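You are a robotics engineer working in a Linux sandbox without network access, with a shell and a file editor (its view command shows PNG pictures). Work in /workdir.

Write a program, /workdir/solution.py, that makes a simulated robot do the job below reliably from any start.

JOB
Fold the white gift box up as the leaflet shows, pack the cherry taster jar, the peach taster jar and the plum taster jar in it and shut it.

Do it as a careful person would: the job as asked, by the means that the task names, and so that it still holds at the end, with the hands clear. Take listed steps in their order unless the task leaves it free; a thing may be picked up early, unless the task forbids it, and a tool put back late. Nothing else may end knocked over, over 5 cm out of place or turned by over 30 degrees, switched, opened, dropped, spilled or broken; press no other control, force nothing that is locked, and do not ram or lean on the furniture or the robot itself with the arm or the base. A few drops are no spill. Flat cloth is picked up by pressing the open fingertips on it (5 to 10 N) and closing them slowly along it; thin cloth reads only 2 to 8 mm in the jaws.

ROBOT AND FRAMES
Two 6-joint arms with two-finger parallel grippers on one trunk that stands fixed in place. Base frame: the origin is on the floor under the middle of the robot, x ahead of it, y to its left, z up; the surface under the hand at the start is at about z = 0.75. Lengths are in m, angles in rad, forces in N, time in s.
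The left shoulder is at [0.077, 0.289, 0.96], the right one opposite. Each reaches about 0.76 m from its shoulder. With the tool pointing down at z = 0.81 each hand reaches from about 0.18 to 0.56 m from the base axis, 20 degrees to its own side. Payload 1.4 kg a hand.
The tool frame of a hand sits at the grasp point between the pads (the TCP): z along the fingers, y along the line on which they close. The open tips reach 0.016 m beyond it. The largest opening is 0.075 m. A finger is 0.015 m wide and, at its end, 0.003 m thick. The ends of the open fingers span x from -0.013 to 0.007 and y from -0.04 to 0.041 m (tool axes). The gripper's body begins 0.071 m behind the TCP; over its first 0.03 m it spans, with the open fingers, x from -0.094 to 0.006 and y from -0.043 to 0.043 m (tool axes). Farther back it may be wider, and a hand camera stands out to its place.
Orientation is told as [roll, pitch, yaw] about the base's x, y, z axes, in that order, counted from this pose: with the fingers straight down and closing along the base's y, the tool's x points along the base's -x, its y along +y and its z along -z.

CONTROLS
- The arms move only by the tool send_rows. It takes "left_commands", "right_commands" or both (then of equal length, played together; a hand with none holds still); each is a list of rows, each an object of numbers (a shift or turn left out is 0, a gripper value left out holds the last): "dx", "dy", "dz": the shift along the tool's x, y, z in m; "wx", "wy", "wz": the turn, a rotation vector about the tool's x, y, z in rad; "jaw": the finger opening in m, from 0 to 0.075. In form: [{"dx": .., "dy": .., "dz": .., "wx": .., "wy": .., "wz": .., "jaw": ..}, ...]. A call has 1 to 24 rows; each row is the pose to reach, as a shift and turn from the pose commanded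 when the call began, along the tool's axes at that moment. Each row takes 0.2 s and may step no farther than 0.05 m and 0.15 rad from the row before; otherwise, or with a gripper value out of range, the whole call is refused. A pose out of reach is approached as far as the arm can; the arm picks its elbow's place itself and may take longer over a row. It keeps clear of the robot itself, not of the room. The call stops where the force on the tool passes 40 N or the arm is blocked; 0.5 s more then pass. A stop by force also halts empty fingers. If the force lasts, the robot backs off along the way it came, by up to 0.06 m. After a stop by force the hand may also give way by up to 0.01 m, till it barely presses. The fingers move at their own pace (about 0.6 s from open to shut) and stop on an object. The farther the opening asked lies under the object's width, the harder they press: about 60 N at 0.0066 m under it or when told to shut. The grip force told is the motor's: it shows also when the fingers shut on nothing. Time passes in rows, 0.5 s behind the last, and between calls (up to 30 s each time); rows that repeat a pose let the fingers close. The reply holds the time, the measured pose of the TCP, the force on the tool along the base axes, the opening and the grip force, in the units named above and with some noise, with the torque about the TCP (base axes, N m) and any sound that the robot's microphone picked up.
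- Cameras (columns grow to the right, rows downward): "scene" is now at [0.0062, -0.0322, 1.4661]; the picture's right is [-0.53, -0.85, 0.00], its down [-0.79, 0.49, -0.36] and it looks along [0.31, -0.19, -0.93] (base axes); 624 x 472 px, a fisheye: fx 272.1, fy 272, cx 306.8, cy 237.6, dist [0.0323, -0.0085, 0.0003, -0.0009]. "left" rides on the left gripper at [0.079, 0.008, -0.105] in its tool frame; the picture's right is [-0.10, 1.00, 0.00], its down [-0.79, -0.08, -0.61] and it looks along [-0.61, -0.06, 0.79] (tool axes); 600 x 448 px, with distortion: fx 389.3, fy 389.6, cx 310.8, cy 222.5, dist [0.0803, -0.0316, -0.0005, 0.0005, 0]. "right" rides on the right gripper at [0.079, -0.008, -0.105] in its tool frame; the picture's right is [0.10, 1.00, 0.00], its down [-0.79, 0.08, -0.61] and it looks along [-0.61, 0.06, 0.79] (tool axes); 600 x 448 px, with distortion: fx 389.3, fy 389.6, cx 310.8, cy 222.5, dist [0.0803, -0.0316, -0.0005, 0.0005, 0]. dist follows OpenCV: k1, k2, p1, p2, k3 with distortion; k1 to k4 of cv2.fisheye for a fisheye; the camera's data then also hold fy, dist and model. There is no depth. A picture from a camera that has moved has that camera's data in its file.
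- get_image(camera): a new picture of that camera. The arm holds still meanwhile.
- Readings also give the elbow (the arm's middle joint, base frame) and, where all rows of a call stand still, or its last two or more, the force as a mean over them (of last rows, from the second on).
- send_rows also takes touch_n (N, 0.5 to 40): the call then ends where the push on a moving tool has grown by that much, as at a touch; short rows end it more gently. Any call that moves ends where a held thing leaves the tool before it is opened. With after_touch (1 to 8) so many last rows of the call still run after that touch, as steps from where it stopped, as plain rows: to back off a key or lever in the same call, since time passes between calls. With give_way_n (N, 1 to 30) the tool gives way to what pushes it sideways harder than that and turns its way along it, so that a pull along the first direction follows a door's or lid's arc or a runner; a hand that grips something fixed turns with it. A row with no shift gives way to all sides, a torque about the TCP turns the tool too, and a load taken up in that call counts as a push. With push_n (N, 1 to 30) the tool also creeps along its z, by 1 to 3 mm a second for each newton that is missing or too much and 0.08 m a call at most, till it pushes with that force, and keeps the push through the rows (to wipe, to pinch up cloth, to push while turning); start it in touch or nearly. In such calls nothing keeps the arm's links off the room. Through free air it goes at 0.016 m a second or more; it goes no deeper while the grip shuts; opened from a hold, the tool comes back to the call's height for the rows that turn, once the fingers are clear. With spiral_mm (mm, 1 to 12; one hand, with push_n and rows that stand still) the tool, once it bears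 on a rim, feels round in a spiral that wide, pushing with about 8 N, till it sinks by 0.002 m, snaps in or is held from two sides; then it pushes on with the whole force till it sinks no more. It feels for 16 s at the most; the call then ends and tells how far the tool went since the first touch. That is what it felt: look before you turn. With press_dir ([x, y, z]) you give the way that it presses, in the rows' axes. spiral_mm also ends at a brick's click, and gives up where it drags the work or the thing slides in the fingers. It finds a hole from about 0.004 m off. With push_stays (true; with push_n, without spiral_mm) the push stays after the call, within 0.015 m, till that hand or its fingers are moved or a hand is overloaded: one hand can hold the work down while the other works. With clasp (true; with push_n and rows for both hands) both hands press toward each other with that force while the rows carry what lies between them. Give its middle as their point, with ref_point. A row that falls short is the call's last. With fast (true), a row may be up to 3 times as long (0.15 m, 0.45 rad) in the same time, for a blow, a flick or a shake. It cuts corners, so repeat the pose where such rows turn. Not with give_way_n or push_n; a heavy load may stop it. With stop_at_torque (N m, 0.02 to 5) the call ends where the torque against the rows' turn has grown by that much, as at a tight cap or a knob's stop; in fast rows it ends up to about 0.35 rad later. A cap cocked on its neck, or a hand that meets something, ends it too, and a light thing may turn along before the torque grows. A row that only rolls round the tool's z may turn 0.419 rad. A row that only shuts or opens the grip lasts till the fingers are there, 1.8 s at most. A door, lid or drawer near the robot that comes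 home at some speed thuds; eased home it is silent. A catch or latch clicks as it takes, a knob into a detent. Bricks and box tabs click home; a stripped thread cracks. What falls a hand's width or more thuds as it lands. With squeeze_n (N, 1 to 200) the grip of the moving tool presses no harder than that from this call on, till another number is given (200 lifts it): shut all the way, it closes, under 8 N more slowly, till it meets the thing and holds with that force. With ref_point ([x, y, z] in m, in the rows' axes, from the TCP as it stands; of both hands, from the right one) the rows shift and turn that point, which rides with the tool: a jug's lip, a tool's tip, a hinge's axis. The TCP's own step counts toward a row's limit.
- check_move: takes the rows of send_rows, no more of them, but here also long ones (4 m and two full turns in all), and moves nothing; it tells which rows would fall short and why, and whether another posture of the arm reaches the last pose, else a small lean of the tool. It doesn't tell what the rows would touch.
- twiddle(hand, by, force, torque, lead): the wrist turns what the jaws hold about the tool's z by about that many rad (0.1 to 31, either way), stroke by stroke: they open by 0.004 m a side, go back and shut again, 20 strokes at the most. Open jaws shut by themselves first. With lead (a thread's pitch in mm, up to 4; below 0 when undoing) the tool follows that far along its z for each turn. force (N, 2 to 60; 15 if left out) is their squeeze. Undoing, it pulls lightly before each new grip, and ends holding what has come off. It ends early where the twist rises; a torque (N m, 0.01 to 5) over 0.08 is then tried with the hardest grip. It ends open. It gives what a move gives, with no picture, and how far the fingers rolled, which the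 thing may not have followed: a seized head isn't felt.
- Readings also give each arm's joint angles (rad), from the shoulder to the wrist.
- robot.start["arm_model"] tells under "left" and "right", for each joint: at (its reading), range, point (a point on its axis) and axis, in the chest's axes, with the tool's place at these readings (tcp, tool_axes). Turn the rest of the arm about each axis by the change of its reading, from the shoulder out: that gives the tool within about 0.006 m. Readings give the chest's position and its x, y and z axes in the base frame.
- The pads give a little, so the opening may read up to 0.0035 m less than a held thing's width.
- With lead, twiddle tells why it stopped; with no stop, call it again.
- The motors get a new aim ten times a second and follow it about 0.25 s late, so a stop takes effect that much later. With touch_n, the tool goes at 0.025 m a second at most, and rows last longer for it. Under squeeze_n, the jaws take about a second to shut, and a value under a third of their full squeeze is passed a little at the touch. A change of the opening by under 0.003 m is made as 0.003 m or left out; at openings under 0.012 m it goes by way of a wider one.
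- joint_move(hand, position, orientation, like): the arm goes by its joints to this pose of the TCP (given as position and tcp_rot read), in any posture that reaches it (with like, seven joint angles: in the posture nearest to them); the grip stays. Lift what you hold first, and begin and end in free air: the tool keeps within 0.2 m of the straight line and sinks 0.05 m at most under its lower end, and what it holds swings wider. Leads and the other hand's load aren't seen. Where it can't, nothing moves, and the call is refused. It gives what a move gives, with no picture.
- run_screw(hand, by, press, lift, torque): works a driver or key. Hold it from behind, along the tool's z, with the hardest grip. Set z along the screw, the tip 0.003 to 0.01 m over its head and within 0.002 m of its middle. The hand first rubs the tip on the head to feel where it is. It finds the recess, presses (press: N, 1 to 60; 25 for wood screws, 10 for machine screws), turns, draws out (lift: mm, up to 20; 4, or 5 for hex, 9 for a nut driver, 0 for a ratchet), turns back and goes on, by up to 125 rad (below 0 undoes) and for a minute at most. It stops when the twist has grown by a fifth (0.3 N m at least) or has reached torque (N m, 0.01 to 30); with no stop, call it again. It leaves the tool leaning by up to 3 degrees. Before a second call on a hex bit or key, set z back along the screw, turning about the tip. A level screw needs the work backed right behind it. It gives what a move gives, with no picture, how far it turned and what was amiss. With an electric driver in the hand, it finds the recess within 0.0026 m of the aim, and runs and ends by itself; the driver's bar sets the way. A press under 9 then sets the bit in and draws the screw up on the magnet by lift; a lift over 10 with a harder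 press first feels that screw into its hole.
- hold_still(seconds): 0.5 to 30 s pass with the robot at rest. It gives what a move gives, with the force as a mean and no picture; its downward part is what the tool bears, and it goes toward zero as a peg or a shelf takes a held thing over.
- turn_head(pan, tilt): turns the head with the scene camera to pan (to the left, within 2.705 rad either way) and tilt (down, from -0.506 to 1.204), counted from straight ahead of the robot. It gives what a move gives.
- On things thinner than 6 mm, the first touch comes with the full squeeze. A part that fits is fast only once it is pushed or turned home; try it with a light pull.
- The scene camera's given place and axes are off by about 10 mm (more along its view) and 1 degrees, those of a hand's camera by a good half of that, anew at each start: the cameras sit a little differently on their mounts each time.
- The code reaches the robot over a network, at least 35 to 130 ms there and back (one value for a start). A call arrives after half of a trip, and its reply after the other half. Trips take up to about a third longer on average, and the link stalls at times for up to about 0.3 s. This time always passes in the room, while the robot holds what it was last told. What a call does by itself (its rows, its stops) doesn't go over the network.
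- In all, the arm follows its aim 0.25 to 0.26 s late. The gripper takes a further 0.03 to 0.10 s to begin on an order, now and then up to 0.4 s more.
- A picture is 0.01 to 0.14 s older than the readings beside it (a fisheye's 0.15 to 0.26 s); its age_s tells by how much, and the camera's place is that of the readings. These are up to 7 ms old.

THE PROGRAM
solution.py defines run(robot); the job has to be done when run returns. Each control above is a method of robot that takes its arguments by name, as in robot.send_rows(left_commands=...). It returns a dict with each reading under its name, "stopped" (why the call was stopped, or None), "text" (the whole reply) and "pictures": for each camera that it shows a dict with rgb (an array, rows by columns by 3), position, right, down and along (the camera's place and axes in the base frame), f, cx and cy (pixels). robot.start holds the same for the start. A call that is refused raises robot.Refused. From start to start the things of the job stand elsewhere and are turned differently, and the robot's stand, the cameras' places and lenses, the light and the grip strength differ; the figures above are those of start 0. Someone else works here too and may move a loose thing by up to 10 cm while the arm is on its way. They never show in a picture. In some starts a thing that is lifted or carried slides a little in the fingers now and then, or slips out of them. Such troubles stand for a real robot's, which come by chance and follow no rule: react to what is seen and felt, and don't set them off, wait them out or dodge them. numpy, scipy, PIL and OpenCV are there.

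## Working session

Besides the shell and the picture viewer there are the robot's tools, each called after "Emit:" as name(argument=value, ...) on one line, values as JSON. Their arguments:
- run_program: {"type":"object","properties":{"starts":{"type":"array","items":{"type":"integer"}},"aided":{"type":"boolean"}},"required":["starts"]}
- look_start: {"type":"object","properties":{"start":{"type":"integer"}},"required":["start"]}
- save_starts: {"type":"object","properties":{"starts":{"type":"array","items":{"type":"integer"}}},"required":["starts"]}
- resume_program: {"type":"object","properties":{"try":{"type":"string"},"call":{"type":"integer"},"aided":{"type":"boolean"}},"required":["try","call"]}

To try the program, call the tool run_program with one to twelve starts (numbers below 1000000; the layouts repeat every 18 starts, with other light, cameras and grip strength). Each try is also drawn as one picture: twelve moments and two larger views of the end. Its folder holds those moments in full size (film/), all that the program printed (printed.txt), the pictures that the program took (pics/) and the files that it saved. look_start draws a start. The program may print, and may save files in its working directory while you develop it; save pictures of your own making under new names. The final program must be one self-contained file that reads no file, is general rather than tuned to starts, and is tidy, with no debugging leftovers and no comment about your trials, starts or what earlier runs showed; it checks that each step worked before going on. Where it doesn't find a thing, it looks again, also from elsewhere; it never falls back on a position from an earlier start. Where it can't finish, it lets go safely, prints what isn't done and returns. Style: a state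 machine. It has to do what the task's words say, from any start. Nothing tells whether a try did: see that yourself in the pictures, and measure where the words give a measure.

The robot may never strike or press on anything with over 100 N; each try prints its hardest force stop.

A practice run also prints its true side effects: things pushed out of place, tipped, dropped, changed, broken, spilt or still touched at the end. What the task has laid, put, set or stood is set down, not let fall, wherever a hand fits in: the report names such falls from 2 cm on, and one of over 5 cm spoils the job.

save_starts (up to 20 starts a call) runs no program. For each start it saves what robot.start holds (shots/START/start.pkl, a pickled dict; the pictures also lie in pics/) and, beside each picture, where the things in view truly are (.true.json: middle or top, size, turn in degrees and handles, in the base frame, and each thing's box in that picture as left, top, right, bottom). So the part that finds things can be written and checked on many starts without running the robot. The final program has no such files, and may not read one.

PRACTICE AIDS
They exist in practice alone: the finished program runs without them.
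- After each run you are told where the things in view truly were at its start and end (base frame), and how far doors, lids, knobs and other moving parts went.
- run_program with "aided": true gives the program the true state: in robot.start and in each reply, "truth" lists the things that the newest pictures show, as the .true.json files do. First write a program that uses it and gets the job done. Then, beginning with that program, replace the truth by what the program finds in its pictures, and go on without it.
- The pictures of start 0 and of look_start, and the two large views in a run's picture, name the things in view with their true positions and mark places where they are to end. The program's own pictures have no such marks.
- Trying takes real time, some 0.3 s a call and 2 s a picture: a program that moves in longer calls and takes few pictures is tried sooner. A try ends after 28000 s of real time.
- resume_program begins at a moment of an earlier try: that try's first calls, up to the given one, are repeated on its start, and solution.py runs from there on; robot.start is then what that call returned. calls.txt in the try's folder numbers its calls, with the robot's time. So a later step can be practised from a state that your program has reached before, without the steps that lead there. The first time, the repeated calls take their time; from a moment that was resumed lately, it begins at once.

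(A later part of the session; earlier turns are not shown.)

Emit:
run_program(starts=[147,152,153,154,155,157,158,160], aided=true)

```text
start 147: the program ran to its end; ended at 1544 s after 721 calls; force stops 0; side effects: none; picture: runs/086_start147/film.png
truly, at the start (base frame, m): white gift box middle [0.393, 0.142, 0.751], turned -56.0 degrees; cherry taster jar middle [0.543, -0.19, 0.773], turned 86.0 degrees; white gift box inside top [0.396, 0.145, 0.753], turned -56.0 degrees; peach taster jar middle [0.463, -0.185, 0.773], turned 86.0 degrees; plum taster jar middle [0.383, -0.18, 0.773], turned 86.0 degrees; white gift box front wall middle [0.325, 0.097, 0.751], turned to 0.0 degrees (shut 90.0, open 0.0); white gift box left front ear middle [0.263, 0.19, 0.751], turned to -0.0 degrees (shut 90.0, open 0.0); white gift box right front ear middle [0.389, 0.004, 0.751], turned to -0.0 degrees (shut 90.0, open 0.0); white gift box left outer wall middle [0.324, 0.245, 0.751], turned to -0.0 degrees (shut 90.0, open 0.0); white gift box right outer wall middle [0.462, 0.04, 0.751], turned to -0.0 degrees (shut 90.0, open 0.0); white gift box left wall top middle [0.305, 0.273, 0.751], turned to -0.0 degrees (shut 90.0, open 0.0); white gift box back wall middle [0.461, 0.188, 0.751], turned to -0.0 degrees (shut 90.0, open 0.0); white gift box left back ear middle [0.397, 0.281, 0.751], turned to 0.0 degrees (shut 90.0, open 0.0); white gift box left inner wall middle [0.286, 0.3, 0.751], turned to -0.0 degrees (shut 90.0, open 0.0); white gift box right wall top middle [0.481, 0.012, 0.751], turned to -0.0 degrees (shut 90.0, open 0.0); white gift box right back ear middle [0.523, 0.094, 0.751], turned to 0.0 degrees (shut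 90.0, open 0.0)
truly, at the end (base frame, m): taster jar tray middle [0.463, -0.185, 0.755], turned 86.0 degrees; white gift box left wall top middle [0.402, 0.107, 0.812], turned to 94.7 degrees (shut 90.0, open 0.0); white gift box left front ear middle [0.373, 0.103, 0.781], turned to 89.4 degrees (shut 90.0, open 0.0); white gift box left outer wall middle [0.401, 0.11, 0.782], turned to 89.6 degrees (shut 90.0, open 0.0); white gift box left inner wall middle [0.402, 0.103, 0.782], turned to 84.6 degrees (shut 90.0, open 0.0); white gift box left lid wing middle [0.404, 0.099, 0.788], turned to 91.0 degrees (shut 90.0, open 0.0); white gift box right wall top middle [0.427, -0.071, 0.813], turned to 85.8 degrees (shut 90.0, open 0.0); white gift box right outer wall middle [0.428, -0.075, 0.782], turned to 89.6 degrees (shut 90.0, open 0.0); white gift box right inner wall middle [0.427, -0.068, 0.783], turned to 93.6 degrees (shut 90.0, open 0.0)
truly, parts that move: white gift box front wall turns from 90 (shut) to 0 (open) degrees: 0 at the start, 0 to 160 on the way, 89.2 at the end; white gift box left front ear turns from 90 (shut) to 0 (open) degrees: -0 at the start, -74.8 to 172 on the way, 89.4 at the end; white gift box right front ear turns from 90 (shut) to 0 (open) degrees: -0 at the start, -74.8 to 172 on the way, 89.4 at the end; white gift box left outer wall turns from 90 (shut) to 0 (open) degrees: -0 at the start, -0 to 89.9 on the way, 89.6 at the end; white gift box right outer wall turns from 90 (shut) to 0 (open) degrees: -0 at the start, -0 to 90.3 on the way, 89.6 at the end; white gift box left wall top turns from 90 (shut) to 0 (open) degrees: -0 at the start, -0 to 98.7 on the way, 94.7 at the end; white gift box back wall turns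 from 90 (shut) to 0 (open) degrees: -0 at the start, -0 to 146.1 on the way, 91.2 at the end; white gift box left back ear turns from 90 (shut) to 0 (open) degrees: 0 at the start, -9.3 to 155.6 on the way, 89.5 at the end
END 1543 [] troubles 0 crashes 0

start 152: the program ran to its end; ended at 1698 s after 747 calls; force stops 0; side effects: none; picture: runs/086_start152/film.png
truly, at the start (base frame, m): white gift box middle [0.363, 0.217, 0.751], turned -66.0 degrees; cherry taster jar middle [0.473, -0.068, 0.773], turned -140.0 degrees; white gift box inside top [0.367, 0.218, 0.753], turned -66.0 degrees; peach taster jar middle [0.524, -0.129, 0.773], turned -140.0 degrees; plum taster jar middle [0.575, -0.191, 0.773], turned -140.0 degrees; white gift box front wall middle [0.288, 0.184, 0.751], turned to 0.0 degrees (shut 90.0, open 0.0); white gift box right front ear middle [0.335, 0.081, 0.751], turned to -0.0 degrees (shut 90.0, open 0.0); white gift box back wall middle [0.438, 0.25, 0.751], turned to -0.0 degrees (shut 90.0, open 0.0); white gift box right outer wall middle [0.413, 0.103, 0.751], turned to -0.0 degrees (shut 90.0, open 0.0); white gift box left front ear middle [0.244, 0.287, 0.751], turned to -0.0 degrees (shut 90.0, open 0.0); white gift box left outer wall middle [0.313, 0.33, 0.751], turned to -0.0 degrees (shut 90.0, open 0.0); white gift box right wall top middle [0.427, 0.072, 0.751], turned to -0.0 degrees (shut 90.0, open 0.0); white gift box right back ear middle [0.482, 0.146, 0.751], turned to 0.0 degrees (shut 90.0, open 0.0); white gift box left back ear middle [0.391, 0.352, 0.751], turned to 0.0 degrees (shut 90.0, open 0.0); white gift box left wall top middle [0.299, 0.361, 0.751], turned to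 -0.0 degrees (shut 90.0, open 0.0); white gift box right inner wall middle [0.44, 0.042, 0.751], turned to -0.0 degrees (shut 90.0, open 0.0)
truly, at the end (base frame, m): white gift box middle [0.39, 0.078, 0.751], turned -123.0 degrees; gift box leaflet middle [0.565, 0.524, 0.883], turned -36.0 degrees; white gift box left front ear middle [0.414, 0.17, 0.781], turned to 89.4 degrees (shut 90.0, open 0.0); white gift box left wall top middle [0.439, 0.154, 0.813], turned to 85.2 degrees (shut 90.0, open 0.0); white gift box left outer wall middle [0.441, 0.157, 0.782], turned to 89.6 degrees (shut 90.0, open 0.0); white gift box left inner wall middle [0.437, 0.151, 0.783], turned to 94.1 degrees (shut 90.0, open 0.0); white gift box front wall middle [0.347, 0.107, 0.782], turned to 89.2 degrees (shut 90.0, open 0.0); white gift box left lid wing middle [0.434, 0.144, 0.788], turned to 97.7 degrees (shut 90.0, open 0.0); white gift box tuck flap middle [0.349, 0.105, 0.781], turned to 88.1 degrees (shut 90.0, open 0.0); white gift box lid middle [0.39, 0.078, 0.81], turned to 91.5 degrees (shut 90.0, open 0.0)
truly, parts that move: white gift box front wall turns from 90 (shut) to 0 (open) degrees: 0 at the start, 0 to 147.2 on the way, 89.2 at the end; white gift box right front ear turns from 90 (shut) to 0 (open) degrees: -0 at the start, -28.4 to 161.6 on the way, 89.4 at the end; white gift box back wall turns from 90 (shut) to 0 (open) degrees: -0 at the start, -0 to 145.1 on the way, 91.2 at the end; white gift box right outer wall turns from 90 (shut) to 0 (open) degrees: -0 at the start, -0 to 90.4 on the way, 89.5 at the end; white gift box left front ear turns from 90 (shut) to 0 (open) degrees: -0 at the start, -28.4 to 168.6 on the way, 89.4 at the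 end; white gift box left outer wall turns from 90 (shut) to 0 (open) degrees: -0 at the start, -0 to 90.4 on the way, 89.6 at the end; white gift box right wall top turns from 90 (shut) to 0 (open) degrees: -0 at the start, -0 to 98.1 on the way, 91.1 at the end; white gift box right back ear turns from 90 (shut) to 0 (open) degrees: 0 at the start, -7.7 to 153.7 on the way, 89.4 at the end
END 1698 [] troubles 0 crashes 0

start 153: the program ran to its end; ended at 1858 s after 833 calls; force stops 1, the hardest at 40 N; side effects: none; picture: runs/086_start153/film.png
truly, at the start (base frame, m): white gift box middle [0.397, 0.162, 0.751], turned -102.0 degrees; cherry taster jar middle [0.483, -0.069, 0.773], turned -125.0 degrees; white gift box inside top [0.401, 0.161, 0.753], turned -102.0 degrees; peach taster jar middle [0.549, -0.116, 0.773], turned -125.0 degrees; plum taster jar middle [0.614, -0.162, 0.773], turned -125.0 degrees; white gift box front wall middle [0.317, 0.179, 0.751], turned to 0.0 degrees (shut 90.0, open 0.0); white gift box left front ear middle [0.341, 0.289, 0.751], turned to -0.0 degrees (shut 90.0, open 0.0); white gift box left outer wall middle [0.422, 0.283, 0.751], turned to -0.0 degrees (shut 90.0, open 0.0); white gift box left wall top middle [0.429, 0.317, 0.751], turned to -0.0 degrees (shut 90.0, open 0.0); white gift box right front ear middle [0.295, 0.069, 0.751], turned to -0.0 degrees (shut 90.0, open 0.0); white gift box back wall middle [0.477, 0.145, 0.751], turned to -0.0 degrees (shut 90.0, open 0.0); white gift box left back ear middle [0.499, 0.256, 0.751], turned to 0.0 degrees (shut 90.0, open 0.0); white gift box left inner wall middle [0.436, 0.349, 0.751], turned to -0.0 degrees (shut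 90.0, open 0.0); white gift box right outer wall middle [0.371, 0.041, 0.751], turned to -0.0 degrees (shut 90.0, open 0.0); white gift box right wall top middle [0.364, 0.008, 0.751], turned to -0.0 degrees (shut 90.0, open 0.0); white gift box right back ear middle [0.453, 0.035, 0.751], turned to 0.0 degrees (shut 90.0, open 0.0)
truly, at the end (base frame, m): white gift box middle [0.377, 0.102, 0.751], turned -128.0 degrees; white gift box left front ear middle [0.411, 0.191, 0.781], turned to 89.6 degrees (shut 90.0, open 0.0); white gift box left wall top middle [0.434, 0.173, 0.813], turned to 83.4 degrees (shut 90.0, open 0.0); white gift box front wall middle [0.337, 0.134, 0.782], turned to 89.2 degrees (shut 90.0, open 0.0); white gift box tuck flap middle [0.339, 0.132, 0.781], turned to 88.1 degrees (shut 90.0, open 0.0); white gift box left outer wall middle [0.436, 0.175, 0.782], turned to 89.6 degrees (shut 90.0, open 0.0); white gift box left inner wall middle [0.431, 0.17, 0.784], turned to 95.8 degrees (shut 90.0, open 0.0); white gift box lid middle [0.378, 0.102, 0.81], turned to 91.5 degrees (shut 90.0, open 0.0); gift box leaflet middle [0.654, 0.417, 0.883], turned -41.0 degrees; white gift box right wall top middle [0.321, 0.031, 0.812], turned to 91.3 degrees (shut 90.0, open 0.0); white gift box right inner wall middle [0.324, 0.034, 0.783], turned to 88.1 degrees (shut 90.0, open 0.0); white gift box right outer wall middle [0.319, 0.029, 0.782], turned to 89.5 degrees (shut 90.0, open 0.0)
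truly, parts that move: white gift box front wall turns from 90 (shut) to 0 (open) degrees: 0 at the start, -0.3 to 160.4 on the way, 89.2 at the end; white gift box left front ear turns from 90 (shut) to 0 (open) degrees: -0 at the start, -76.2 to 171.9 on the way, 89.6 at the end; white gift box left outer wall turns from 90 (shut) to 0 (open) degrees: -0 at the start, -0 to 90.1 on the way, 89.6 at the end; white gift box left wall top turns from 90 (shut) to 0 (open) degrees: -0 at the start, -0.2 to 98.6 on the way, 83.4 at the end; white gift box right front ear turns from 90 (shut) to 0 (open) degrees: -0 at the start, -76.2 to 168.5 on the way, 89.4 at the end; white gift box back wall turns from 90 (shut) to 0 (open) degrees: -0 at the start, -0 to 145.6 on the way, 91.2 at the end; white gift box left back ear turns from 90 (shut) to 0 (open) degrees: 0 at the start, -21.4 to 164.5 on the way, 89.5 at the end; white gift box left inner wall turns from 90 (shut) to 0 (open) degrees: -0 at the start, -0 to 108.3 on the way, 95.8 at the end
END 1858 [] troubles 1 crashes 0

start 154: the program ran to its end; ended at 1685 s after 777 calls; force stops 0; side effects: none; picture: runs/086_start154/film.png
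truly, at the start (base frame, m): white gift box middle [0.359, 0.254, 0.751], turned -78.0 degrees; cherry taster jar middle [0.501, -0.021, 0.773], turned -172.0 degrees; white gift box inside top [0.363, 0.255, 0.753], turned -78.0 degrees; peach taster jar middle [0.513, -0.1, 0.773], turned -172.0 degrees; plum taster jar middle [0.525, -0.179, 0.773], turned -172.0 degrees; white gift box front wall middle [0.279, 0.237, 0.751], turned to 0.0 degrees (shut 90.0, open 0.0); white gift box right front ear middle [0.303, 0.128, 0.751], turned to -0.0 degrees (shut 90.0, open 0.0); white gift box right outer wall middle [0.384, 0.133, 0.751], turned to -0.0 degrees (shut 90.0, open 0.0); white gift box back wall middle [0.439, 0.271, 0.751], turned to -0.0 degrees (shut 90.0, open 0.0); white gift box left front ear middle [0.257, 0.348, 0.751], turned to -0.0 degrees (shut 90.0, open 0.0); white gift box left outer wall middle [0.333, 0.376, 0.751], turned to -0.0 degrees (shut 90.0, open 0.0); white gift box right wall top middle [0.391, 0.1, 0.751], turned to -0.0 degrees (shut 90.0, open 0.0); white gift box right back ear middle [0.461, 0.161, 0.751], turned to 0.0 degrees (shut 90.0, open 0.0); white gift box left wall top middle [0.326, 0.409, 0.751], turned to -0.0 degrees (shut 90.0, open 0.0); white gift box left back ear middle [0.415, 0.381, 0.751], turned to 0.0 degrees (shut 90.0, open 0.0); white gift box right inner wall middle [0.398, 0.068, 0.751], turned to -0.0 degrees (shut 90.0, open 0.0)
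truly, at the end (base frame, m): white gift box middle [0.367, 0.065, 0.751], turned -115.0 degrees; white gift box left front ear middle [0.379, 0.159, 0.781], turned to 89.5 degrees (shut 90.0, open 0.0); white gift box left wall top middle [0.405, 0.147, 0.813], turned to 82.6 degrees (shut 90.0, open 0.0); white gift box left outer wall middle [0.407, 0.15, 0.782], turned to 89.6 degrees (shut 90.0, open 0.0); white gift box left inner wall middle [0.404, 0.143, 0.784], turned to 96.6 degrees (shut 90.0, open 0.0); white gift box left lid wing middle [0.403, 0.138, 0.788], turned to 90.7 degrees (shut 90.0, open 0.0); white gift box front wall middle [0.32, 0.087, 0.782], turned to 89.2 degrees (shut 90.0, open 0.0); white gift box tuck flap middle [0.323, 0.085, 0.781], turned to 88.2 degrees (shut 90.0, open 0.0); white gift box lid middle [0.368, 0.065, 0.81], turned to 91.4 degrees (shut 90.0, open 0.0)
truly, parts that move: white gift box front wall turns from 90 (shut) to 0 (open) degrees: 0 at the start, 0 to 160.4 on the way, 89.2 at the end; white gift box right front ear turns from 90 (shut) to 0 (open) degrees: -0 at the start, -76.1 to 171.6 on the way, 89.5 at the end; white gift box right outer wall turns from 90 (shut) to 0 (open) degrees: -0 at the start, -0 to 90.4 on the way, 89.5 at the end; white gift box back wall turns from 90 (shut) to 0 (open) degrees: -0 at the start, -0 to 145.1 on the way, 91.2 at the end; white gift box left front ear turns from 90 (shut) to 0 (open) degrees: -0 at the start, -76.1 to 172 on the way, 89.5 at the end; white gift box left outer wall turns from 90 (shut) to 0 (open) degrees: -0 at the start, -0 to 90.2 on the way, 89.6 at the end; white gift box right wall top turns from 90 (shut) to 0 (open) degrees: -0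 at the start, -0.3 to 98.9 on the way, 91.3 at the end; white gift box right back ear turns from 90 (shut) to 0 (open) degrees: 0 at the start, -7.1 to 158.5 on the way, 89.4 at the end
END 1685 [] troubles 0 crashes 0

start 155: the program ran to its end; ended at 1688 s after 761 calls; force stops 2, the hardest at 40 N; side effects: none; picture: runs/086_start155/film.png
truly, at the start (base frame, m): white gift box middle [0.34, 0.17, 0.751], turned -64.0 degrees; cherry taster jar middle [0.503, -0.14, 0.773], turned 85.0 degrees; white gift box inside top [0.344, 0.171, 0.753], turned -64.0 degrees; peach taster jar middle [0.424, -0.133, 0.773], turned 85.0 degrees; plum taster jar middle [0.344, -0.127, 0.773], turned 85.0 degrees; white gift box front wall middle [0.267, 0.134, 0.751], turned to 0.0 degrees (shut 90.0, open 0.0); white gift box right front ear middle [0.317, 0.033, 0.751], turned to -0.0 degrees (shut 90.0, open 0.0); white gift box left front ear middle [0.218, 0.235, 0.751], turned to -0.0 degrees (shut 90.0, open 0.0); white gift box right outer wall middle [0.395, 0.058, 0.751], turned to -0.0 degrees (shut 90.0, open 0.0); white gift box right wall top middle [0.41, 0.028, 0.751], turned to -0.0 degrees (shut 90.0, open 0.0); white gift box left outer wall middle [0.286, 0.281, 0.751], turned to -0.0 degrees (shut 90.0, open 0.0); white gift box back wall middle [0.414, 0.206, 0.751], turned to -0.0 degrees (shut 90.0, open 0.0); white gift box right inner wall middle [0.424, -0.002, 0.751], turned to -0.0 degrees (shut 90.0, open 0.0); white gift box right back ear middle [0.462, 0.104, 0.751], turned to 0.0 degrees (shut 90.0, open 0.0); white gift box left wall top middle [0.271, 0.311, 0.751], turned to -0.0 degrees (shut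 90.0, open 0.0); white gift box left back ear middle [0.363, 0.306, 0.751], turned to 0.0 degrees (shut 90.0, open 0.0)
truly, at the end (base frame, m): white gift box left wall top middle [0.346, 0.149, 0.812], turned to 94.8 degrees (shut 90.0, open 0.0); white gift box left outer wall middle [0.345, 0.152, 0.782], turned to 89.6 degrees (shut 90.0, open 0.0); white gift box left inner wall middle [0.346, 0.145, 0.782], turned to 84.5 degrees (shut 90.0, open 0.0); white gift box left lid wing middle [0.348, 0.14, 0.788], turned to 91.4 degrees (shut 90.0, open 0.0); taster jar tray middle [0.424, -0.133, 0.755], turned 85.0 degrees; white gift box lid middle [0.359, 0.06, 0.81], turned to 91.4 degrees (shut 90.0, open 0.0); white gift box front wall middle [0.307, 0.052, 0.782], turned to 89.2 degrees (shut 90.0, open 0.0); white gift box tuck flap middle [0.31, 0.053, 0.781], turned to 88.1 degrees (shut 90.0, open 0.0); white gift box back wall middle [0.409, 0.067, 0.782], turned to 91.2 degrees (shut 90.0, open 0.0)
truly, parts that move: white gift box front wall turns from 90 (shut) to 0 (open) degrees: 0 at the start, 0 to 149.6 on the way, 89.2 at the end; white gift box right front ear turns from 90 (shut) to 0 (open) degrees: -0 at the start, -38.8 to 167 on the way, 89.4 at the end; white gift box left front ear turns from 90 (shut) to 0 (open) degrees: -0 at the start, -38.8 to 169.3 on the way, 89.4 at the end; white gift box right outer wall turns from 90 (shut) to 0 (open) degrees: -0 at the start, -0 to 90.4 on the way, 89.5 at the end; white gift box right wall top turns from 90 (shut) to 0 (open) degrees: -0 at the start, -0.2 to 99.2 on the way, 89.4 at the end; white gift box left outer wall turns from 90 (shut) to 0 (open) degrees: -0 at the start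, -0 to 90.4 on the way, 89.6 at the end; white gift box back wall turns from 90 (shut) to 0 (open) degrees: -0 at the start, -0 to 146.7 on the way, 91.2 at the end; white gift box right inner wall turns from 90 (shut) to 0 (open) degrees: -0 at the start, -0 to 109.2 on the way, 89.9 at the end
END 1687 [] troubles 2 crashes 0

start 157: the program ran to its end; ended at 1606 s after 722 calls; force stops 0; side effects: none; picture: runs/086_start157/film.png
truly, at the start (base frame, m): white gift box middle [0.332, 0.126, 0.751], turned -67.0 degrees; cherry taster jar middle [0.257, -0.329, 0.773], turned -27.0 degrees; white gift box inside top [0.335, 0.127, 0.753], turned -67.0 degrees; peach taster jar middle [0.293, -0.257, 0.773], turned -27.0 degrees; plum taster jar middle [0.33, -0.186, 0.773], turned -27.0 degrees; taster jar tray middle [0.293, -0.257, 0.755], turned -27.0 degrees; white gift box front wall middle [0.256, 0.094, 0.751], turned to 0.0 degrees (shut 90.0, open 0.0); white gift box right outer wall middle [0.38, 0.012, 0.751], turned to -0.0 degrees (shut 90.0, open 0.0); white gift box right front ear middle [0.301, -0.009, 0.751], turned to -0.0 degrees (shut 90.0, open 0.0); white gift box back wall middle [0.408, 0.158, 0.751], turned to -0.0 degrees (shut 90.0, open 0.0); white gift box right wall top middle [0.393, -0.02, 0.751], turned to -0.0 degrees (shut 90.0, open 0.0); white gift box right back ear middle [0.45, 0.053, 0.751], turned to 0.0 degrees (shut 90.0, open 0.0); white gift box left front ear middle [0.214, 0.198, 0.751], turned to -0.0 degrees (shut 90.0, open 0.0); white gift box left outer wall middle [0.284, 0.24, 0.751], turned to -0.0 degrees (shut 90.0, open 0.0); white gift box right inner wall middle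 [0.406, -0.05, 0.751], turned to -0.0 degrees (shut 90.0, open 0.0); white gift box left back ear middle [0.363, 0.261, 0.751], turned to 0.0 degrees (shut 90.0, open 0.0)
truly, at the end (base frame, m): taster jar tray middle [0.293, -0.257, 0.755], turned -27.0 degrees; white gift box left wall top middle [0.362, 0.091, 0.812], turned to 94.6 degrees (shut 90.0, open 0.0); white gift box left outer wall middle [0.362, 0.094, 0.782], turned to 89.6 degrees (shut 90.0, open 0.0); white gift box left front ear middle [0.334, 0.084, 0.781], turned to 89.5 degrees (shut 90.0, open 0.0); white gift box right wall top middle [0.404, -0.085, 0.813], turned to 85.4 degrees (shut 90.0, open 0.0); white gift box left inner wall middle [0.363, 0.087, 0.782], turned to 84.7 degrees (shut 90.0, open 0.0); white gift box left lid wing middle [0.366, 0.083, 0.788], turned to 90.8 degrees (shut 90.0, open 0.0); white gift box right outer wall middle [0.405, -0.088, 0.782], turned to 89.6 degrees (shut 90.0, open 0.0); white gift box right inner wall middle [0.404, -0.081, 0.783], turned to 93.9 degrees (shut 90.0, open 0.0)
truly, parts that move: white gift box front wall turns from 90 (shut) to 0 (open) degrees: 0 at the start, 0 to 141.1 on the way, 89.2 at the end; white gift box right outer wall turns from 90 (shut) to 0 (open) degrees: -0 at the start, -0 to 90.4 on the way, 89.6 at the end; white gift box right front ear turns from 90 (shut) to 0 (open) degrees: -0 at the start, -12.9 to 167.2 on the way, 89.4 at the end; white gift box back wall turns from 90 (shut) to 0 (open) degrees: -0 at the start, -0 to 144 on the way, 91.2 at the end; white gift box right wall top turns from 90 (shut) to 0 (open) degrees: -0 at the start, -0.2 to 97.5 on the way, 85.4 at the end; white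 gift box right back ear turns from 90 (shut) to 0 (open) degrees: 0 at the start, -5.4 to 155.2 on the way, 89.4 at the end; white gift box left front ear turns from 90 (shut) to 0 (open) degrees: -0 at the start, -12.9 to 172 on the way, 89.5 at the end; white gift box left outer wall turns from 90 (shut) to 0 (open) degrees: -0 at the start, -0 to 90 on the way, 89.6 at the end
END 1605 [] troubles 0 crashes 0

start 158: the program ran to its end; ended at 478 s after 212 calls; force stops 0; side effects: none; picture: runs/086_start158/film.png
truly, at the start (base frame, m): white gift box middle [0.316, 0.113, 0.751], turned -94.0 degrees; cherry taster jar middle [0.324, -0.221, 0.773], turned -106.0 degrees; white gift box inside top [0.32, 0.113, 0.753], turned -94.0 degrees; peach taster jar middle [0.401, -0.243, 0.773], turned -106.0 degrees; plum taster jar middle [0.478, -0.265, 0.773], turned -106.0 degrees; taster jar tray middle [0.401, -0.243, 0.755], turned -106.0 degrees; white gift box right inner wall middle [0.302, -0.077, 0.751], turned to -0.0 degrees (shut 90.0, open 0.0); white gift box front wall middle [0.235, 0.119, 0.751], turned to 0.0 degrees (shut 90.0, open 0.0); white gift box right front ear middle [0.227, 0.007, 0.751], turned to -0.0 degrees (shut 90.0, open 0.0); white gift box right outer wall middle [0.307, -0.011, 0.751], turned to -0.0 degrees (shut 90.0, open 0.0); white gift box right wall top middle [0.304, -0.045, 0.751], turned to -0.0 degrees (shut 90.0, open 0.0); white gift box back wall middle [0.398, 0.107, 0.751], turned to -0.0 degrees (shut 90.0, open 0.0); white gift box right back ear middle [0.388, -0.005, 0.751], turned to 0.0 degrees (shut 90.0, open 0.0); white gift box left front ear middle [0.244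, 0.231, 0.751], turned to -0.0 degrees (shut 90.0, open 0.0); white gift box left outer wall middle [0.326, 0.237, 0.751], turned to -0.0 degrees (shut 90.0, open 0.0); white gift box right lid wing middle [0.47, -0.004, 0.751], turned to 0.0 degrees (shut 90.0, open 0.0)
truly, at the end (base frame, m): white gift box middle [0.401, 0.147, 0.752], turned -158.0 degrees; cherry taster jar middle [0.324, -0.221, 0.773], turned -106.0 degrees; white gift box inside top [0.403, 0.143, 0.753], turned -158.0 degrees; peach taster jar middle [0.401, -0.243, 0.773], turned -106.0 degrees; plum taster jar middle [0.478, -0.265, 0.773], turned -106.0 degrees; taster jar tray middle [0.401, -0.243, 0.755], turned -106.0 degrees; white gift box front wall middle [0.371, 0.223, 0.752], turned to 0.5 degrees (shut 90.0, open 0.0); white gift box right front ear middle [0.267, 0.18, 0.752], turned to 0.0 degrees (shut 90.0, open 0.0); white gift box left front ear middle [0.475, 0.263, 0.752], turned to 0.0 degrees (shut 90.0, open 0.0); white gift box right outer wall middle [0.286, 0.1, 0.752], turned to 0.0 degrees (shut 90.0, open 0.0); white gift box right wall top middle [0.255, 0.088, 0.752], turned to -0.0 degrees (shut 90.0, open 0.0); white gift box right inner wall middle [0.224, 0.076, 0.752], turned to 0.0 degrees (shut 90.0, open 0.0); white gift box left outer wall middle [0.516, 0.193, 0.752], turned to 0.0 degrees (shut 90.0, open 0.0); white gift box left wall top middle [0.548, 0.206, 0.752], turned to 0.1 degrees (shut 90.0, open 0.0)
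truly, parts that move: white gift box right inner wall turns from 90 (shut) to 0 (open) degrees: -0 at the start, -0 to 0.1 on the way, 0 at the end; white gift box front wall turns from 90 (shut) to 0 (open) degrees: 0 at the start, -0.2 to 0.5 on the way, 0.5 at the end; white gift box right front ear turns from 90 (shut) to 0 (open) degrees: -0 at the start, -0 to 0.1 on the way, 0 at the end; white gift box right outer wall turns from 90 (shut) to 0 (open) degrees: -0 at the start, -0 to 0.1 on the way, 0 at the end; white gift box right wall top turns from 90 (shut) to 0 (open) degrees: -0 at the start, -0.1 to -0 on the way, -0 at the end; white gift box back wall turns from 90 (shut) to 0 (open) degrees: -0 at the start, -0 to 0.1 on the way, 0 at the end; white gift box right back ear turns from 90 (shut) to 0 (open) degrees: 0 at the start, 0 to 0.2 on the way, 0.2 at the end; white gift box left front ear turns from 90 (shut) to 0 (open) degrees: -0 at the start, -0 to 0.1 on the way, 0 at the end
END 477 ['lift the floor off the table', 'raise the front wall'] troubles 0 crashes 0

start 160: the program ran to its end; ended at 1696 s after 753 calls; force stops 0; side effects: none; picture: runs/086_start160/film.png
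truly, at the start (base frame, m): white gift box middle [0.325, 0.271, 0.751], turned -96.0 degrees; cherry taster jar middle [0.452, -0.12, 0.773], turned 121.0 degrees; white gift box inside top [0.329, 0.271, 0.753], turned -96.0 degrees; peach taster jar middle [0.383, -0.161, 0.773], turned 121.0 degrees; plum taster jar middle [0.315, -0.202, 0.773], turned 121.0 degrees; white gift box right outer wall middle [0.312, 0.148, 0.751], turned to -0.0 degrees (shut 90.0, open 0.0); white gift box right front ear middle [0.233, 0.168, 0.751], turned to -0.0 degrees (shut 90.0, open 0.0); white gift box right wall top middle [0.309, 0.114, 0.751], turned to -0.0 degrees (shut 90.0, open 0.0); white gift box right inner wall middle [0.305, 0.082, 0.751], turned to -0.0 degrees (shut 90.0, open 0.0); white gift box right back ear middle [0.393, 0.151, 0.751], turned to 0.0 degrees (shut 90.0, open 0.0); white gift box front wall middle [0.244, 0.28, 0.751], turned to 0.0 degrees (shut 90.0, open 0.0); white gift box back wall middle [0.407, 0.263, 0.751], turned to -0.0 degrees (shut 90.0, open 0.0); white gift box right lid wing middle [0.476, 0.15, 0.751], turned to 0.0 degrees (shut 90.0, open 0.0); white gift box lid middle [0.487, 0.254, 0.751], turned to -0.0 degrees (shut 90.0, open 0.0); white gift box left front ear middle [0.257, 0.392, 0.751], turned to -0.0 degrees (shut 90.0, open 0.0); white gift box left outer wall middle [0.338, 0.395, 0.751], turned to -0.0 degrees (shut 90.0, open 0.0)
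truly, at the end (base frame, m): white gift box middle [0.359, 0.061, 0.751], turned -117.0 degrees; white gift box left front ear middle [0.374, 0.154, 0.781], turned to 89.4 degrees (shut 90.0, open 0.0); white gift box left wall top middle [0.4, 0.141, 0.813], turned to 82.4 degrees (shut 90.0, open 0.0); taster jar tray middle [0.383, -0.161, 0.755], turned 121.0 degrees; white gift box left outer wall middle [0.402, 0.144, 0.782], turned to 89.6 degrees (shut 90.0, open 0.0); white gift box left inner wall middle [0.398, 0.138, 0.784], turned to 96.9 degrees (shut 90.0, open 0.0); white gift box front wall middle [0.313, 0.084, 0.782], turned to 89.2 degrees (shut 90.0, open 0.0); white gift box tuck flap middle [0.315, 0.083, 0.781], turned to 88.1 degrees (shut 90.0, open 0.0); white gift box lid middle [0.359, 0.06, 0.81], turned to 91.5 degrees (shut 90.0, open 0.0)
truly, parts that move: white gift box right outer wall turns from 90 (shut) to 0 (open) degrees: -0 at the start, -0 to 90.4 on the way, 89.5 at the end; white gift box right front ear turns from 90 (shut) to 0 (open) degrees: -0 at the start, -68.7 to 170.4 on the way, 89.5 at the end; white gift box right wall top turns from 90 (shut) to 0 (open) degrees: -0 at the start, -0.1 to 97.7 on the way, 90.8 at the end; white gift box right inner wall turns from 90 (shut) to 0 (open) degrees: -0 at the start, -0 to 110.3 on the way, 88.6 at the end; white gift box right back ear turns from 90 (shut) to 0 (open) degrees: 0 at the start, -22.5 to 157.1 on the way, 89.4 at the end; white gift box front wall turns from 90 (shut) to 0 (open) degrees: 0 at the start, 0 to 158.1 on the way, 89.2 at the end; white gift box back wall turns from 90 (shut) to 0 (open) degrees: -0 at the start, -0 to 146 on the way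, 91.2 at the end; white gift box right lid wing turns from 90 (shut) to 0 (open) degrees: 0 at the start, -0.4 to 153.9 on the way, 91.3 at the end
END 1695 [] troubles 0 crashes 0
```

```bash
cd /workdir; W=160 python3 tools/log.py 086 158 -v | sed -n 1,60p; cat tools/brief.py
```

```text
0 -- SURVEY n0
6 -- CALIBRATE n4
128 cal  box(.313 .114 .750 y-95 t0) |  (316 113 y-94 t0)
128 -- PLAN n52
128 P lift floor off table: r 6 .76 cpu 10 -> (.41 .09 -148)
128 -- RESEAT n52
154 do Drag+Drag l -.06 -.02 .00 -.00 1.12 .00 -.00 1.12 .20 .02 -.00 -.00 3.05 .00 .00 3.05 .31 .11 -1.65
161    . r 198,20,3 F 0,0,-6 g0 ft3/6 |  (316 113 y-94 t0)
164    . r 129,-50,3 F -2,-2,-4 g0 ft12/4 |  (384 125 y-129 t0)
165    . r 129,-53,4 F 0,-1,-3 g0 ft4/2 |  (385 125 y-129 t0)
167    . r 130,-53,54 F 0,-1,1 g0 ft4/3 |  (385 125 y-129 t0)
167 -- INSPECT n60
167 L.89  (.382 .122 y-129) E-3,-3 
172 L.92  (.382 .125 y-129) E-3,0 
172 -- PLAN n66
172 P lift floor off table: r 1 1.32 cpu 6 -> (.41 .10 -154)
172 -- RESEAT n66
183 do Drag+Drag r .11 .16 -.00 .00 -2.23 .00 .00 -2.23 -.12 -.03 .00 .00 2.30 .00 .00 2.30 .38 .13 -2.25
189    . l -117,-30,2 F 0,0,-5 g0 ft4/8 |  (385 125 y-129 t0)
191    . l -117,71,1 F 0,2,-6 g0 ft10/6 |  (416 104 y-152 t0)
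192    . l -119,75,2 F 0,0,-3 g0 ft3/2 |  (416 104 y-152 t0)
193    . l -115,75,53 F 0,0,2 g0 ft6/3 |  (415 104 y-152 t0)
193 -- INSPECT n74
193 L.95  (.411 .104 y-152) E-4,0 
198 L.97  (.412 .103 y-152) E-3,-1 
198 -- PLAN n80
198 P lift floor off table: r 15 .53 cpu 3
198 -- FOLD n80 lift floor off table
205 do Press+Pry r 21 94 -.04 -.14 3.40 -19 .03 -.12 .41 .10 -2.66
206    . r 22,95,12 F 0,0,-1 g0 ft2/4 |  (415 104 y-152 t0)
208    . r 24,93,0 F 0,-3,-18 g0 ft2/19 |  (415 104 y-152 t0)
213    . l -18,-110,5 F 0,0,-2 g40 ft1/17 |  (415 104 y-152 t0)
219    . l -27,-16,120 F 0,0,-1 g40 ft8/19 |  (415 104 y-152 t0)
220    . l -18,-55,131 F 0,-1,1 g40 ft1/19 |  (415 104 y-152 t0)
222    . r 24,98,39 F 0,0,0 g0 ft1/7 |  (415 104 y-152 t0)
222 -- INSPECT n90
222 L.92  (.411 .104 y-152) E-4,-0 
228 L.97  (.413 .103 y-152) E-2,-1 
228 -- PLAN n96
228 P lift floor off table: r 15 .53 cpu 1
228 -- FOLD n96 lift floor off table
235 do Press+Pry r 21 100 -.04 -.15 -2.86 -19 .12 -.24 .41 .10 -2.66
236    . r 20,101,13 F 0,0,-2 g0 ft1/12 |  (415 104 y-152 t0)
238    . r 25,98,0 F 0,-3,-19 g0 ft1/19 |  (415 104 y-152 t0)
242    . l -14,-112,5 F 0,0,-2 g40 ft1/18 |  (415 104 y-152 t0)
247    . l -23,-18,121 F 0,0,0 g40 ft7/19 |  (416 104 y-152 t0)
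248    . l -18,-57,131 F 0,0,1 g40 ft5/19 |  (416 104 y-152 t0)
250    . r 25,104,38 F 0,0,3 g0 ft1/11 |  (416 104 y-152 t0)
250 -- INSPECT n106
250 L.97  (.411 .104 y-153) E-5,-0 
260 L.97  (.412 .103 y-152) E-4,-1 
260 -- PLAN n112
260 P lift floor off table: r 1 1.12 cpu 2
260 -- FOLD n112 lift floor off table
273 do Press+Pry r 43 100 .20 -.19 -1.08 41 .02 -.49 .41 .10 -2.66
274    . r 43,101,11 F 0,0,0 g0 ft0/6 |  (416 104 y-152 t0)
277    . r 45,97,2 F 0,-3,-19 g0 ft0/19 |  (416 104 y-152 t0)
282    . l 43,-112,5 F 0,0,-1 g40 ft1/19 |  (416 104 y-152 t0)
287    . l 30,-15,123 F 0,0,0 g40 ft4/19 |  (416 104 y-152 t0)
288    . l 42,-54,133 F 0,0,-1 g40 ft1/18 |  (416 104 y-152 t0)
# brief.py RUN START...: one line per start of what was planned, and all troubles
import sys,re
run=sys.argv[1]
for st in sys.argv[2:]:
    L=open(f'/workdir/runs/{run}_start{st}/log.txt').read().split('\n'); out=[]; last=None
    for l in L:
        m=re.match(r'(\d+) plan (.*): (\w) cost (\d+) room (\S+) cpu \d+ ?(->.*)?',l)
        if m:
            t=''.join(w[0] if i else w[:2] for i,w in enumerate(m[2].replace('the ','').split()))
            s=('>' if m[6] else '!'*(float(m[5])<0.45)+'.')
            out.append((' %s:%s'%(m[1],t) if t!=last else '')+s); last=t
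        elif re.match(r'[a-z_]+: ',l): out.append(' [%s]'%l.replace('the ','')[:75])
        elif 'ALARM' in l: out.append('A')
        elif 'would meet' in l: out.append(' [meet %s %s]'%(l.split()[0],re.search(r'meet the (\S+ ?\w*)',l)[1]))
        elif 'SEEK' in l: out.append('S')
        elif 'Traceback' in l: out.append(' CRASH')
        elif 'look3' in l or 'look2' in l:
            e=[x for x in re.findall(r'[a-zA-Z]+[+-]\d+',l.split('ERR')[-1].split('cpu')[0].split(' ',3)[-1]) if abs(int(re.search(r'[+-]\d+',x)[0]))>11 and x[0]!='y'] if 'ERR' in l else []
            if e: out.append('{%s}'%','.join(e))
    print(st,''.join(out))
```

```bash
cd /workdir; python3 tools/brief.py 086 147 152 153 154 155 157 160
```

```text
147  129:lifot>. 203:rafw. 231:rabw>>. 338:crfw>. 417:crbw>. 489:forfei>. 559:forbei. 597:folfei>. 676:folbei. 721:rarsw. 752:ralsw. 783:rorswo>. 890:rolswo>. 993:ch>.. 1056:pe.. 1091:pl.S.. 1166:forw>. 1242:folw. 1288:fot>. 1352:crt. 1386:crrw. 1438:crlw. 1486:shl.{rW-21}
152  125:lifot>>>. 278:rafw. 310:rabw>. 384:crfw. 428:crbw>. 503:forfei>. 584:forbei. 619:folfei>. 690:folbei!. 750:rarsw. 780:ralsw. 810:rorswo>. 923:rolswo>. 1030:ch>.. 1103:pe.. 1149:pl.. 1188:forw>. 1266:folw. 1316:fot>. 1392:crt>. 1461:crrw>. 1550:crlw. 1601:shl.{lW-37}.{lW-17}
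153  144:lifot>>>>.. 343:rafw. 374:rabw>> [meet 441 other arm] [reseat: a move was stopped: stopped in row 8 (right hand): force on tool pa]>>. 568:crfw. 609:crbw>. 689:forfei>. 773:forbei. 811:folfei>.{lfe-93}. 926:folbei>. 999:rarsw. 1027:ralsw. 1055:rorswo>. 1171:rolswo>. 1281:ch>... 1360:pe... 1404:pl... 1444:forw>. 1513:folw. 1560:fot>. 1625:crt. 1661:crrw>. 1755:crlw. 1802:shl.{rW+14}
154  118:lifot>>>. 257:rafw. 287:rabw>> [meet 336 other arm]> [meet 371 other arm] [meet 375 other arm]. 429:crfw. 476:crbw>. 554:forfei>. 634:forbei>. 704:folfei>. 783:folbei. 816:rarsw. 846:ralsw. 873:rorswo>. 991:rolswo>. 1099:ch>.. 1171:pe.. 1210:pl.. 1248:forw>. 1322:folw. 1371:fot>. 1442:crt. 1480:crrw. 1528:crlw>>. 1628:shl.{lW+13}
155  139:lifot>>. 241:rafw. 269:rabw> [reseat: a move was stopped: stopped in row 11 (right hand): force on tool p].>>. 450:crfw. 498:crbw>. 582:forfei>. 656:forbei. 693:folfei>. [fold: a move was stopped: stopped in row 3 (right hand): force on tool pass]. 802:folbei. 835:rarsw. 867:ralsw. 896:rorswo>. 1010:rolswo>. 1135:ch.. 1178:pe... 1217:pl.. 1258:forw. 1311:folw>. 1395:fot>. 1460:crt. 1494:crrw. 1541:crlw>. 1629:shl.{lW-15}
157  143:lifot>>>. 289:rafw. 316:rabw>. 396:crfw. 443:crbw>>. 547:forfei>>. 662:forbei. 696:folfei. 734:folbei. 768:rarsw. 795:ralsw. 829:rorswo. 902:rolswo>. 1012:ch>.. 1091:pe.. 1128:pl.. 1173:forw. 1228:folw>. 1307:fot>. 1375:crt. 1413:crrw>. 1498:crlw. 1548:shl.{lW+17}
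160  122:lifot>>. 226:rafw. 260:rabw>>>>. 431:crfw>. 515:crbw>. 588:forfei>. 670:forbei. 705:folfei>. 775:folbei!. 813:rarsw. 841:ralsw. 870:rorswo>. 983:rolswo>. 1095:ch>.. 1167:pe.. 1207:pl.. 1245:forw>. 1317:folw. 1361:fot>. 1432:crt. 1470:crrw>>. 1580:crlw. 1630:shl.{lW-39}
```

```bash
cd /workdir; for f in runs/08[0-9]*/log.txt runs/07[4-6]*/log.txt; do awk -v r=$(basename $(dirname $f)) '/-- /{on=/FOLD.*lift the floor/; n=0} on && / do /{d=$4" x"$10" h"$11" f"$12" y"$15} on && /   \. / {n++; if(n==2) p=$4; if(n==3) a=$3" "$4" F"$6; if(n==4) print r, d, "| hold", p, "|", a, "|", $4, "F"$6, $10, $11}' $f; done | sed 's/_start/ /' | cut -c1-140
```

```text
080 67 l x-78 h0.15 f0.65 y0.52 | hold -77,84,3 | r -84,-108,3 F1,0,-3 | -86,-13,104 F-1,-1,1 (398 199
080 67 l x-78 h0.15 f0.46 y0.52 | hold -77,94,3 | r -84,-108,3 F1,0,-3 | -86,-13,103 F-1,0,1 B=3 (398
080 67 l x-78 h0.15 f0.24 y0.52 | hold -77,97,3 | r -85,-109,3 F1,0,-3 | -84,-45,108 F0,6,-2 F=7 B=39
080 69 l x-24 h0.02 f0.80 y-0.19 | hold -28,97,1 | r -27,-113,3 F0,1,-2 | -25,-52,105 F0,6,-1 F=7 B=35
080 69 l x-24 h0.02 f0.00 y-0.19 | hold -26,69,1 | r -25,-111,3 F0,0,-2 | -23,-36,108 F0,4,-2 F=6 B=44
080 70 l x-25 h0.07 f0.42 y0.01 | hold -24,78,1 | r -30,-113,2 F0,0,-2 | -28,-52,107 F0,6,-2 F=8 B=37
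080 71 l x-64 h0.08 f0.32 y0.30 | hold -66,98,2 | r -70,-109,3 F0,0,-2 | -69,-52,107 F0,6,-2 F=8 B=36
083 111 l x47 h0.02 f0.37 y-0.37 | hold 45,62,1 | r 46,-113,1 F0,0,-2 | 48,-51,106 F0,6,-2 F=8 B=37
083 126 l x-63 h0.10 f0.68 y0.47 | hold -61,99,1 | r -68,-108,3 F0,0,-2 | -68,-48,110 F0,7,-3 F=7 B=37
083 129 l x-23 h0.02 f0.74 y-0.26 | hold -24,89,1 | r -24,-114,3 F0,0,-2 | -23,-55,104 F0,6,-1 F=8 B=35
086 147 l x44 h0.02 f0.36 y-0.39 | hold 43,84,0 | r 43,-113,2 F0,1,-3 | 46,-53,104 F0,6,-3 F=8 B=36
086 152 l x-25 h0.02 f0.07 y-0.06 | hold -25,88,2 | r -28,-114,2 F0,0,-2 | -25,-52,105 F0,6,-1 F=7 B=35
086 153 l x-37 h0.02 f0.12 y-0.18 | hold -39,90,1 | r -41,-113,2 F0,0,-2 | -38,-53,105 F0,6,-2 F=7 B=35
086 153 l x-44 h0.02 f0.28 y-0.18 | hold -45,78,1 | r -46,-112,6 F0,0,-1 | -43,-35,109 F0,3,-1 F=6 B=45
086 154 l x-63 h0.02 f0.23 y-0.10 | hold -67,88,2 | r -65,-113,2 F0,0,-3 | -62,-53,104 F0,6,-1 F=8 B=35
086 155 l x-39 h0.06 f0.25 y0.02 | hold -39,84,2 | r -44,-112,2 F0,0,-2 | -44,-52,105 F0,6,-3 F=8 B=35
086 157 l x-55 h0.11 f0.30 y0.32 | hold -56,75,2 | r -62,-110,3 F0,0,-3 | -60,-49,107 F0,6,-2 F=8 B=36
086 158 r x-19 h0.03 f-0.12 y-2.66 | hold 24,93,0 | l -18,-110,5 F0,0,-2 | -27,-16,120 F0,0,-1 (415 104
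086 158 r x-19 h0.12 f-0.24 y-2.66 | hold 25,98,0 | l -14,-112,5 F0,0,-2 | -23,-18,121 F0,0,0 (416 104
086 158 r x41 h0.02 f-0.49 y-2.66 | hold 45,97,2 | l 43,-112,5 F0,0,-1 | 30,-15,123 F0,0,0 (416 104
086 158 r x37 h0.02 f-0.28 y-2.66 | hold 41,88,1 | l 39,-110,6 F0,0,-2 | 27,-17,122 F0,-1,1 (416 104
086 158 r x37 h0.02 f-0.44 y-2.66 | hold 40,98,0 | l 40,-112,4 F0,0,-1 | 27,-15,122 F0,0,0 (416 104
086 158 r x47 h0.07 f-0.72 y-2.76 | hold 50,98,0 | l 50,-110,7 F0,0,-1 | 39,-18,123 F0,0,0 (401 147
086 158 r x48 h0.08 f-0.36 y-2.76 | hold 52,82,1 | l 50,-110,7 F0,1,-3 | 41,-19,123 F0,-1,1 (401 147
086 160 l x-38 h0.02 f0.19 y-0.10 | hold -42,93,1 | r -42,-112,2 F0,0,-2 | -40,-52,106 F0,6,-3 F=7 B=36
074 12 l x-25 h0.09 f0.99 y0.29 | hold -24,98,1 | r -29,-109,5 F0,0,-3 | -31,-50,109 F0,6,-3 B=36 (410
074 3 l x57 h0.08 f0.38 y-0.09 | hold 54,100,1 | r 54,-111,3 F0,0,-2 | 55,-50,109 F0,7,-4 B=37 (392
074 4 l x-25 h0.10 f0.47 y0.37 | hold -24,85,0 | r -31,-107,3 F0,0,-2 | -30,-17,108 F0,1,1 (400 35
074 4 l x-25 h0.10 f0.92 y0.36 | hold -25,89,1 | r -30,-108,3 F0,0,-2 | -30,-40,108 F0,5,-2 B=42 (395
074 8 l x-52 h0.09 f0.21 y0.42 | hold -53,92,3 | r -58,-109,3 F0,0,-2 | -56,-51,108 F0,7,-2 B=37 (372
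075 18 l x-55 h0.10 f0.55 y0.68 | hold -54,98,2 | r -60,-106,3 F0,0,-2 | -60,-55,104 F0,8,-2 F=8 B=35
075 24 r x-19 h0.04 f-0.29 y-2.61 | hold 11,98,0 | l -17,-111,4 F0,0,-1 | -22,-48,113 F0,6,-2 F=7 B=39
075 27 r x-25 h0.02 f-0.51 y2.47 | hold -25,104,0 | l -25,-103,2 F0,0,-1 | -25,-48,111 F0,7,-3 F=8 B=38
075 28 l x-72 h0.08 f0.88 y0.16 | hold -71,99,2 | r -75,-111,4 F0,0,-3 | -75,-51,107 F0,6,-3 F=7 B=36
076 23 l x-25 h0.04 f0.58 y-0.12 | hold -26,88,0 | r -28,-111,2 F0,0,-2 | -27,-51,107 F0,6,-2 F=8 B=36
076 25 l x36 h0.02 f0.92 y-0.47 | hold 31,82,-2 | r 33,-114,2 F0,0,-1 | 37,-49,111 F0,6,-2 F=8 B=38
076 32 l x24 h0.06 f0.45 y-0.32 | hold 19,59,-1 | r 24,-112,2 F0,0,-2 | 26,-51,106 F0,5,-1 F=8 B=36
```

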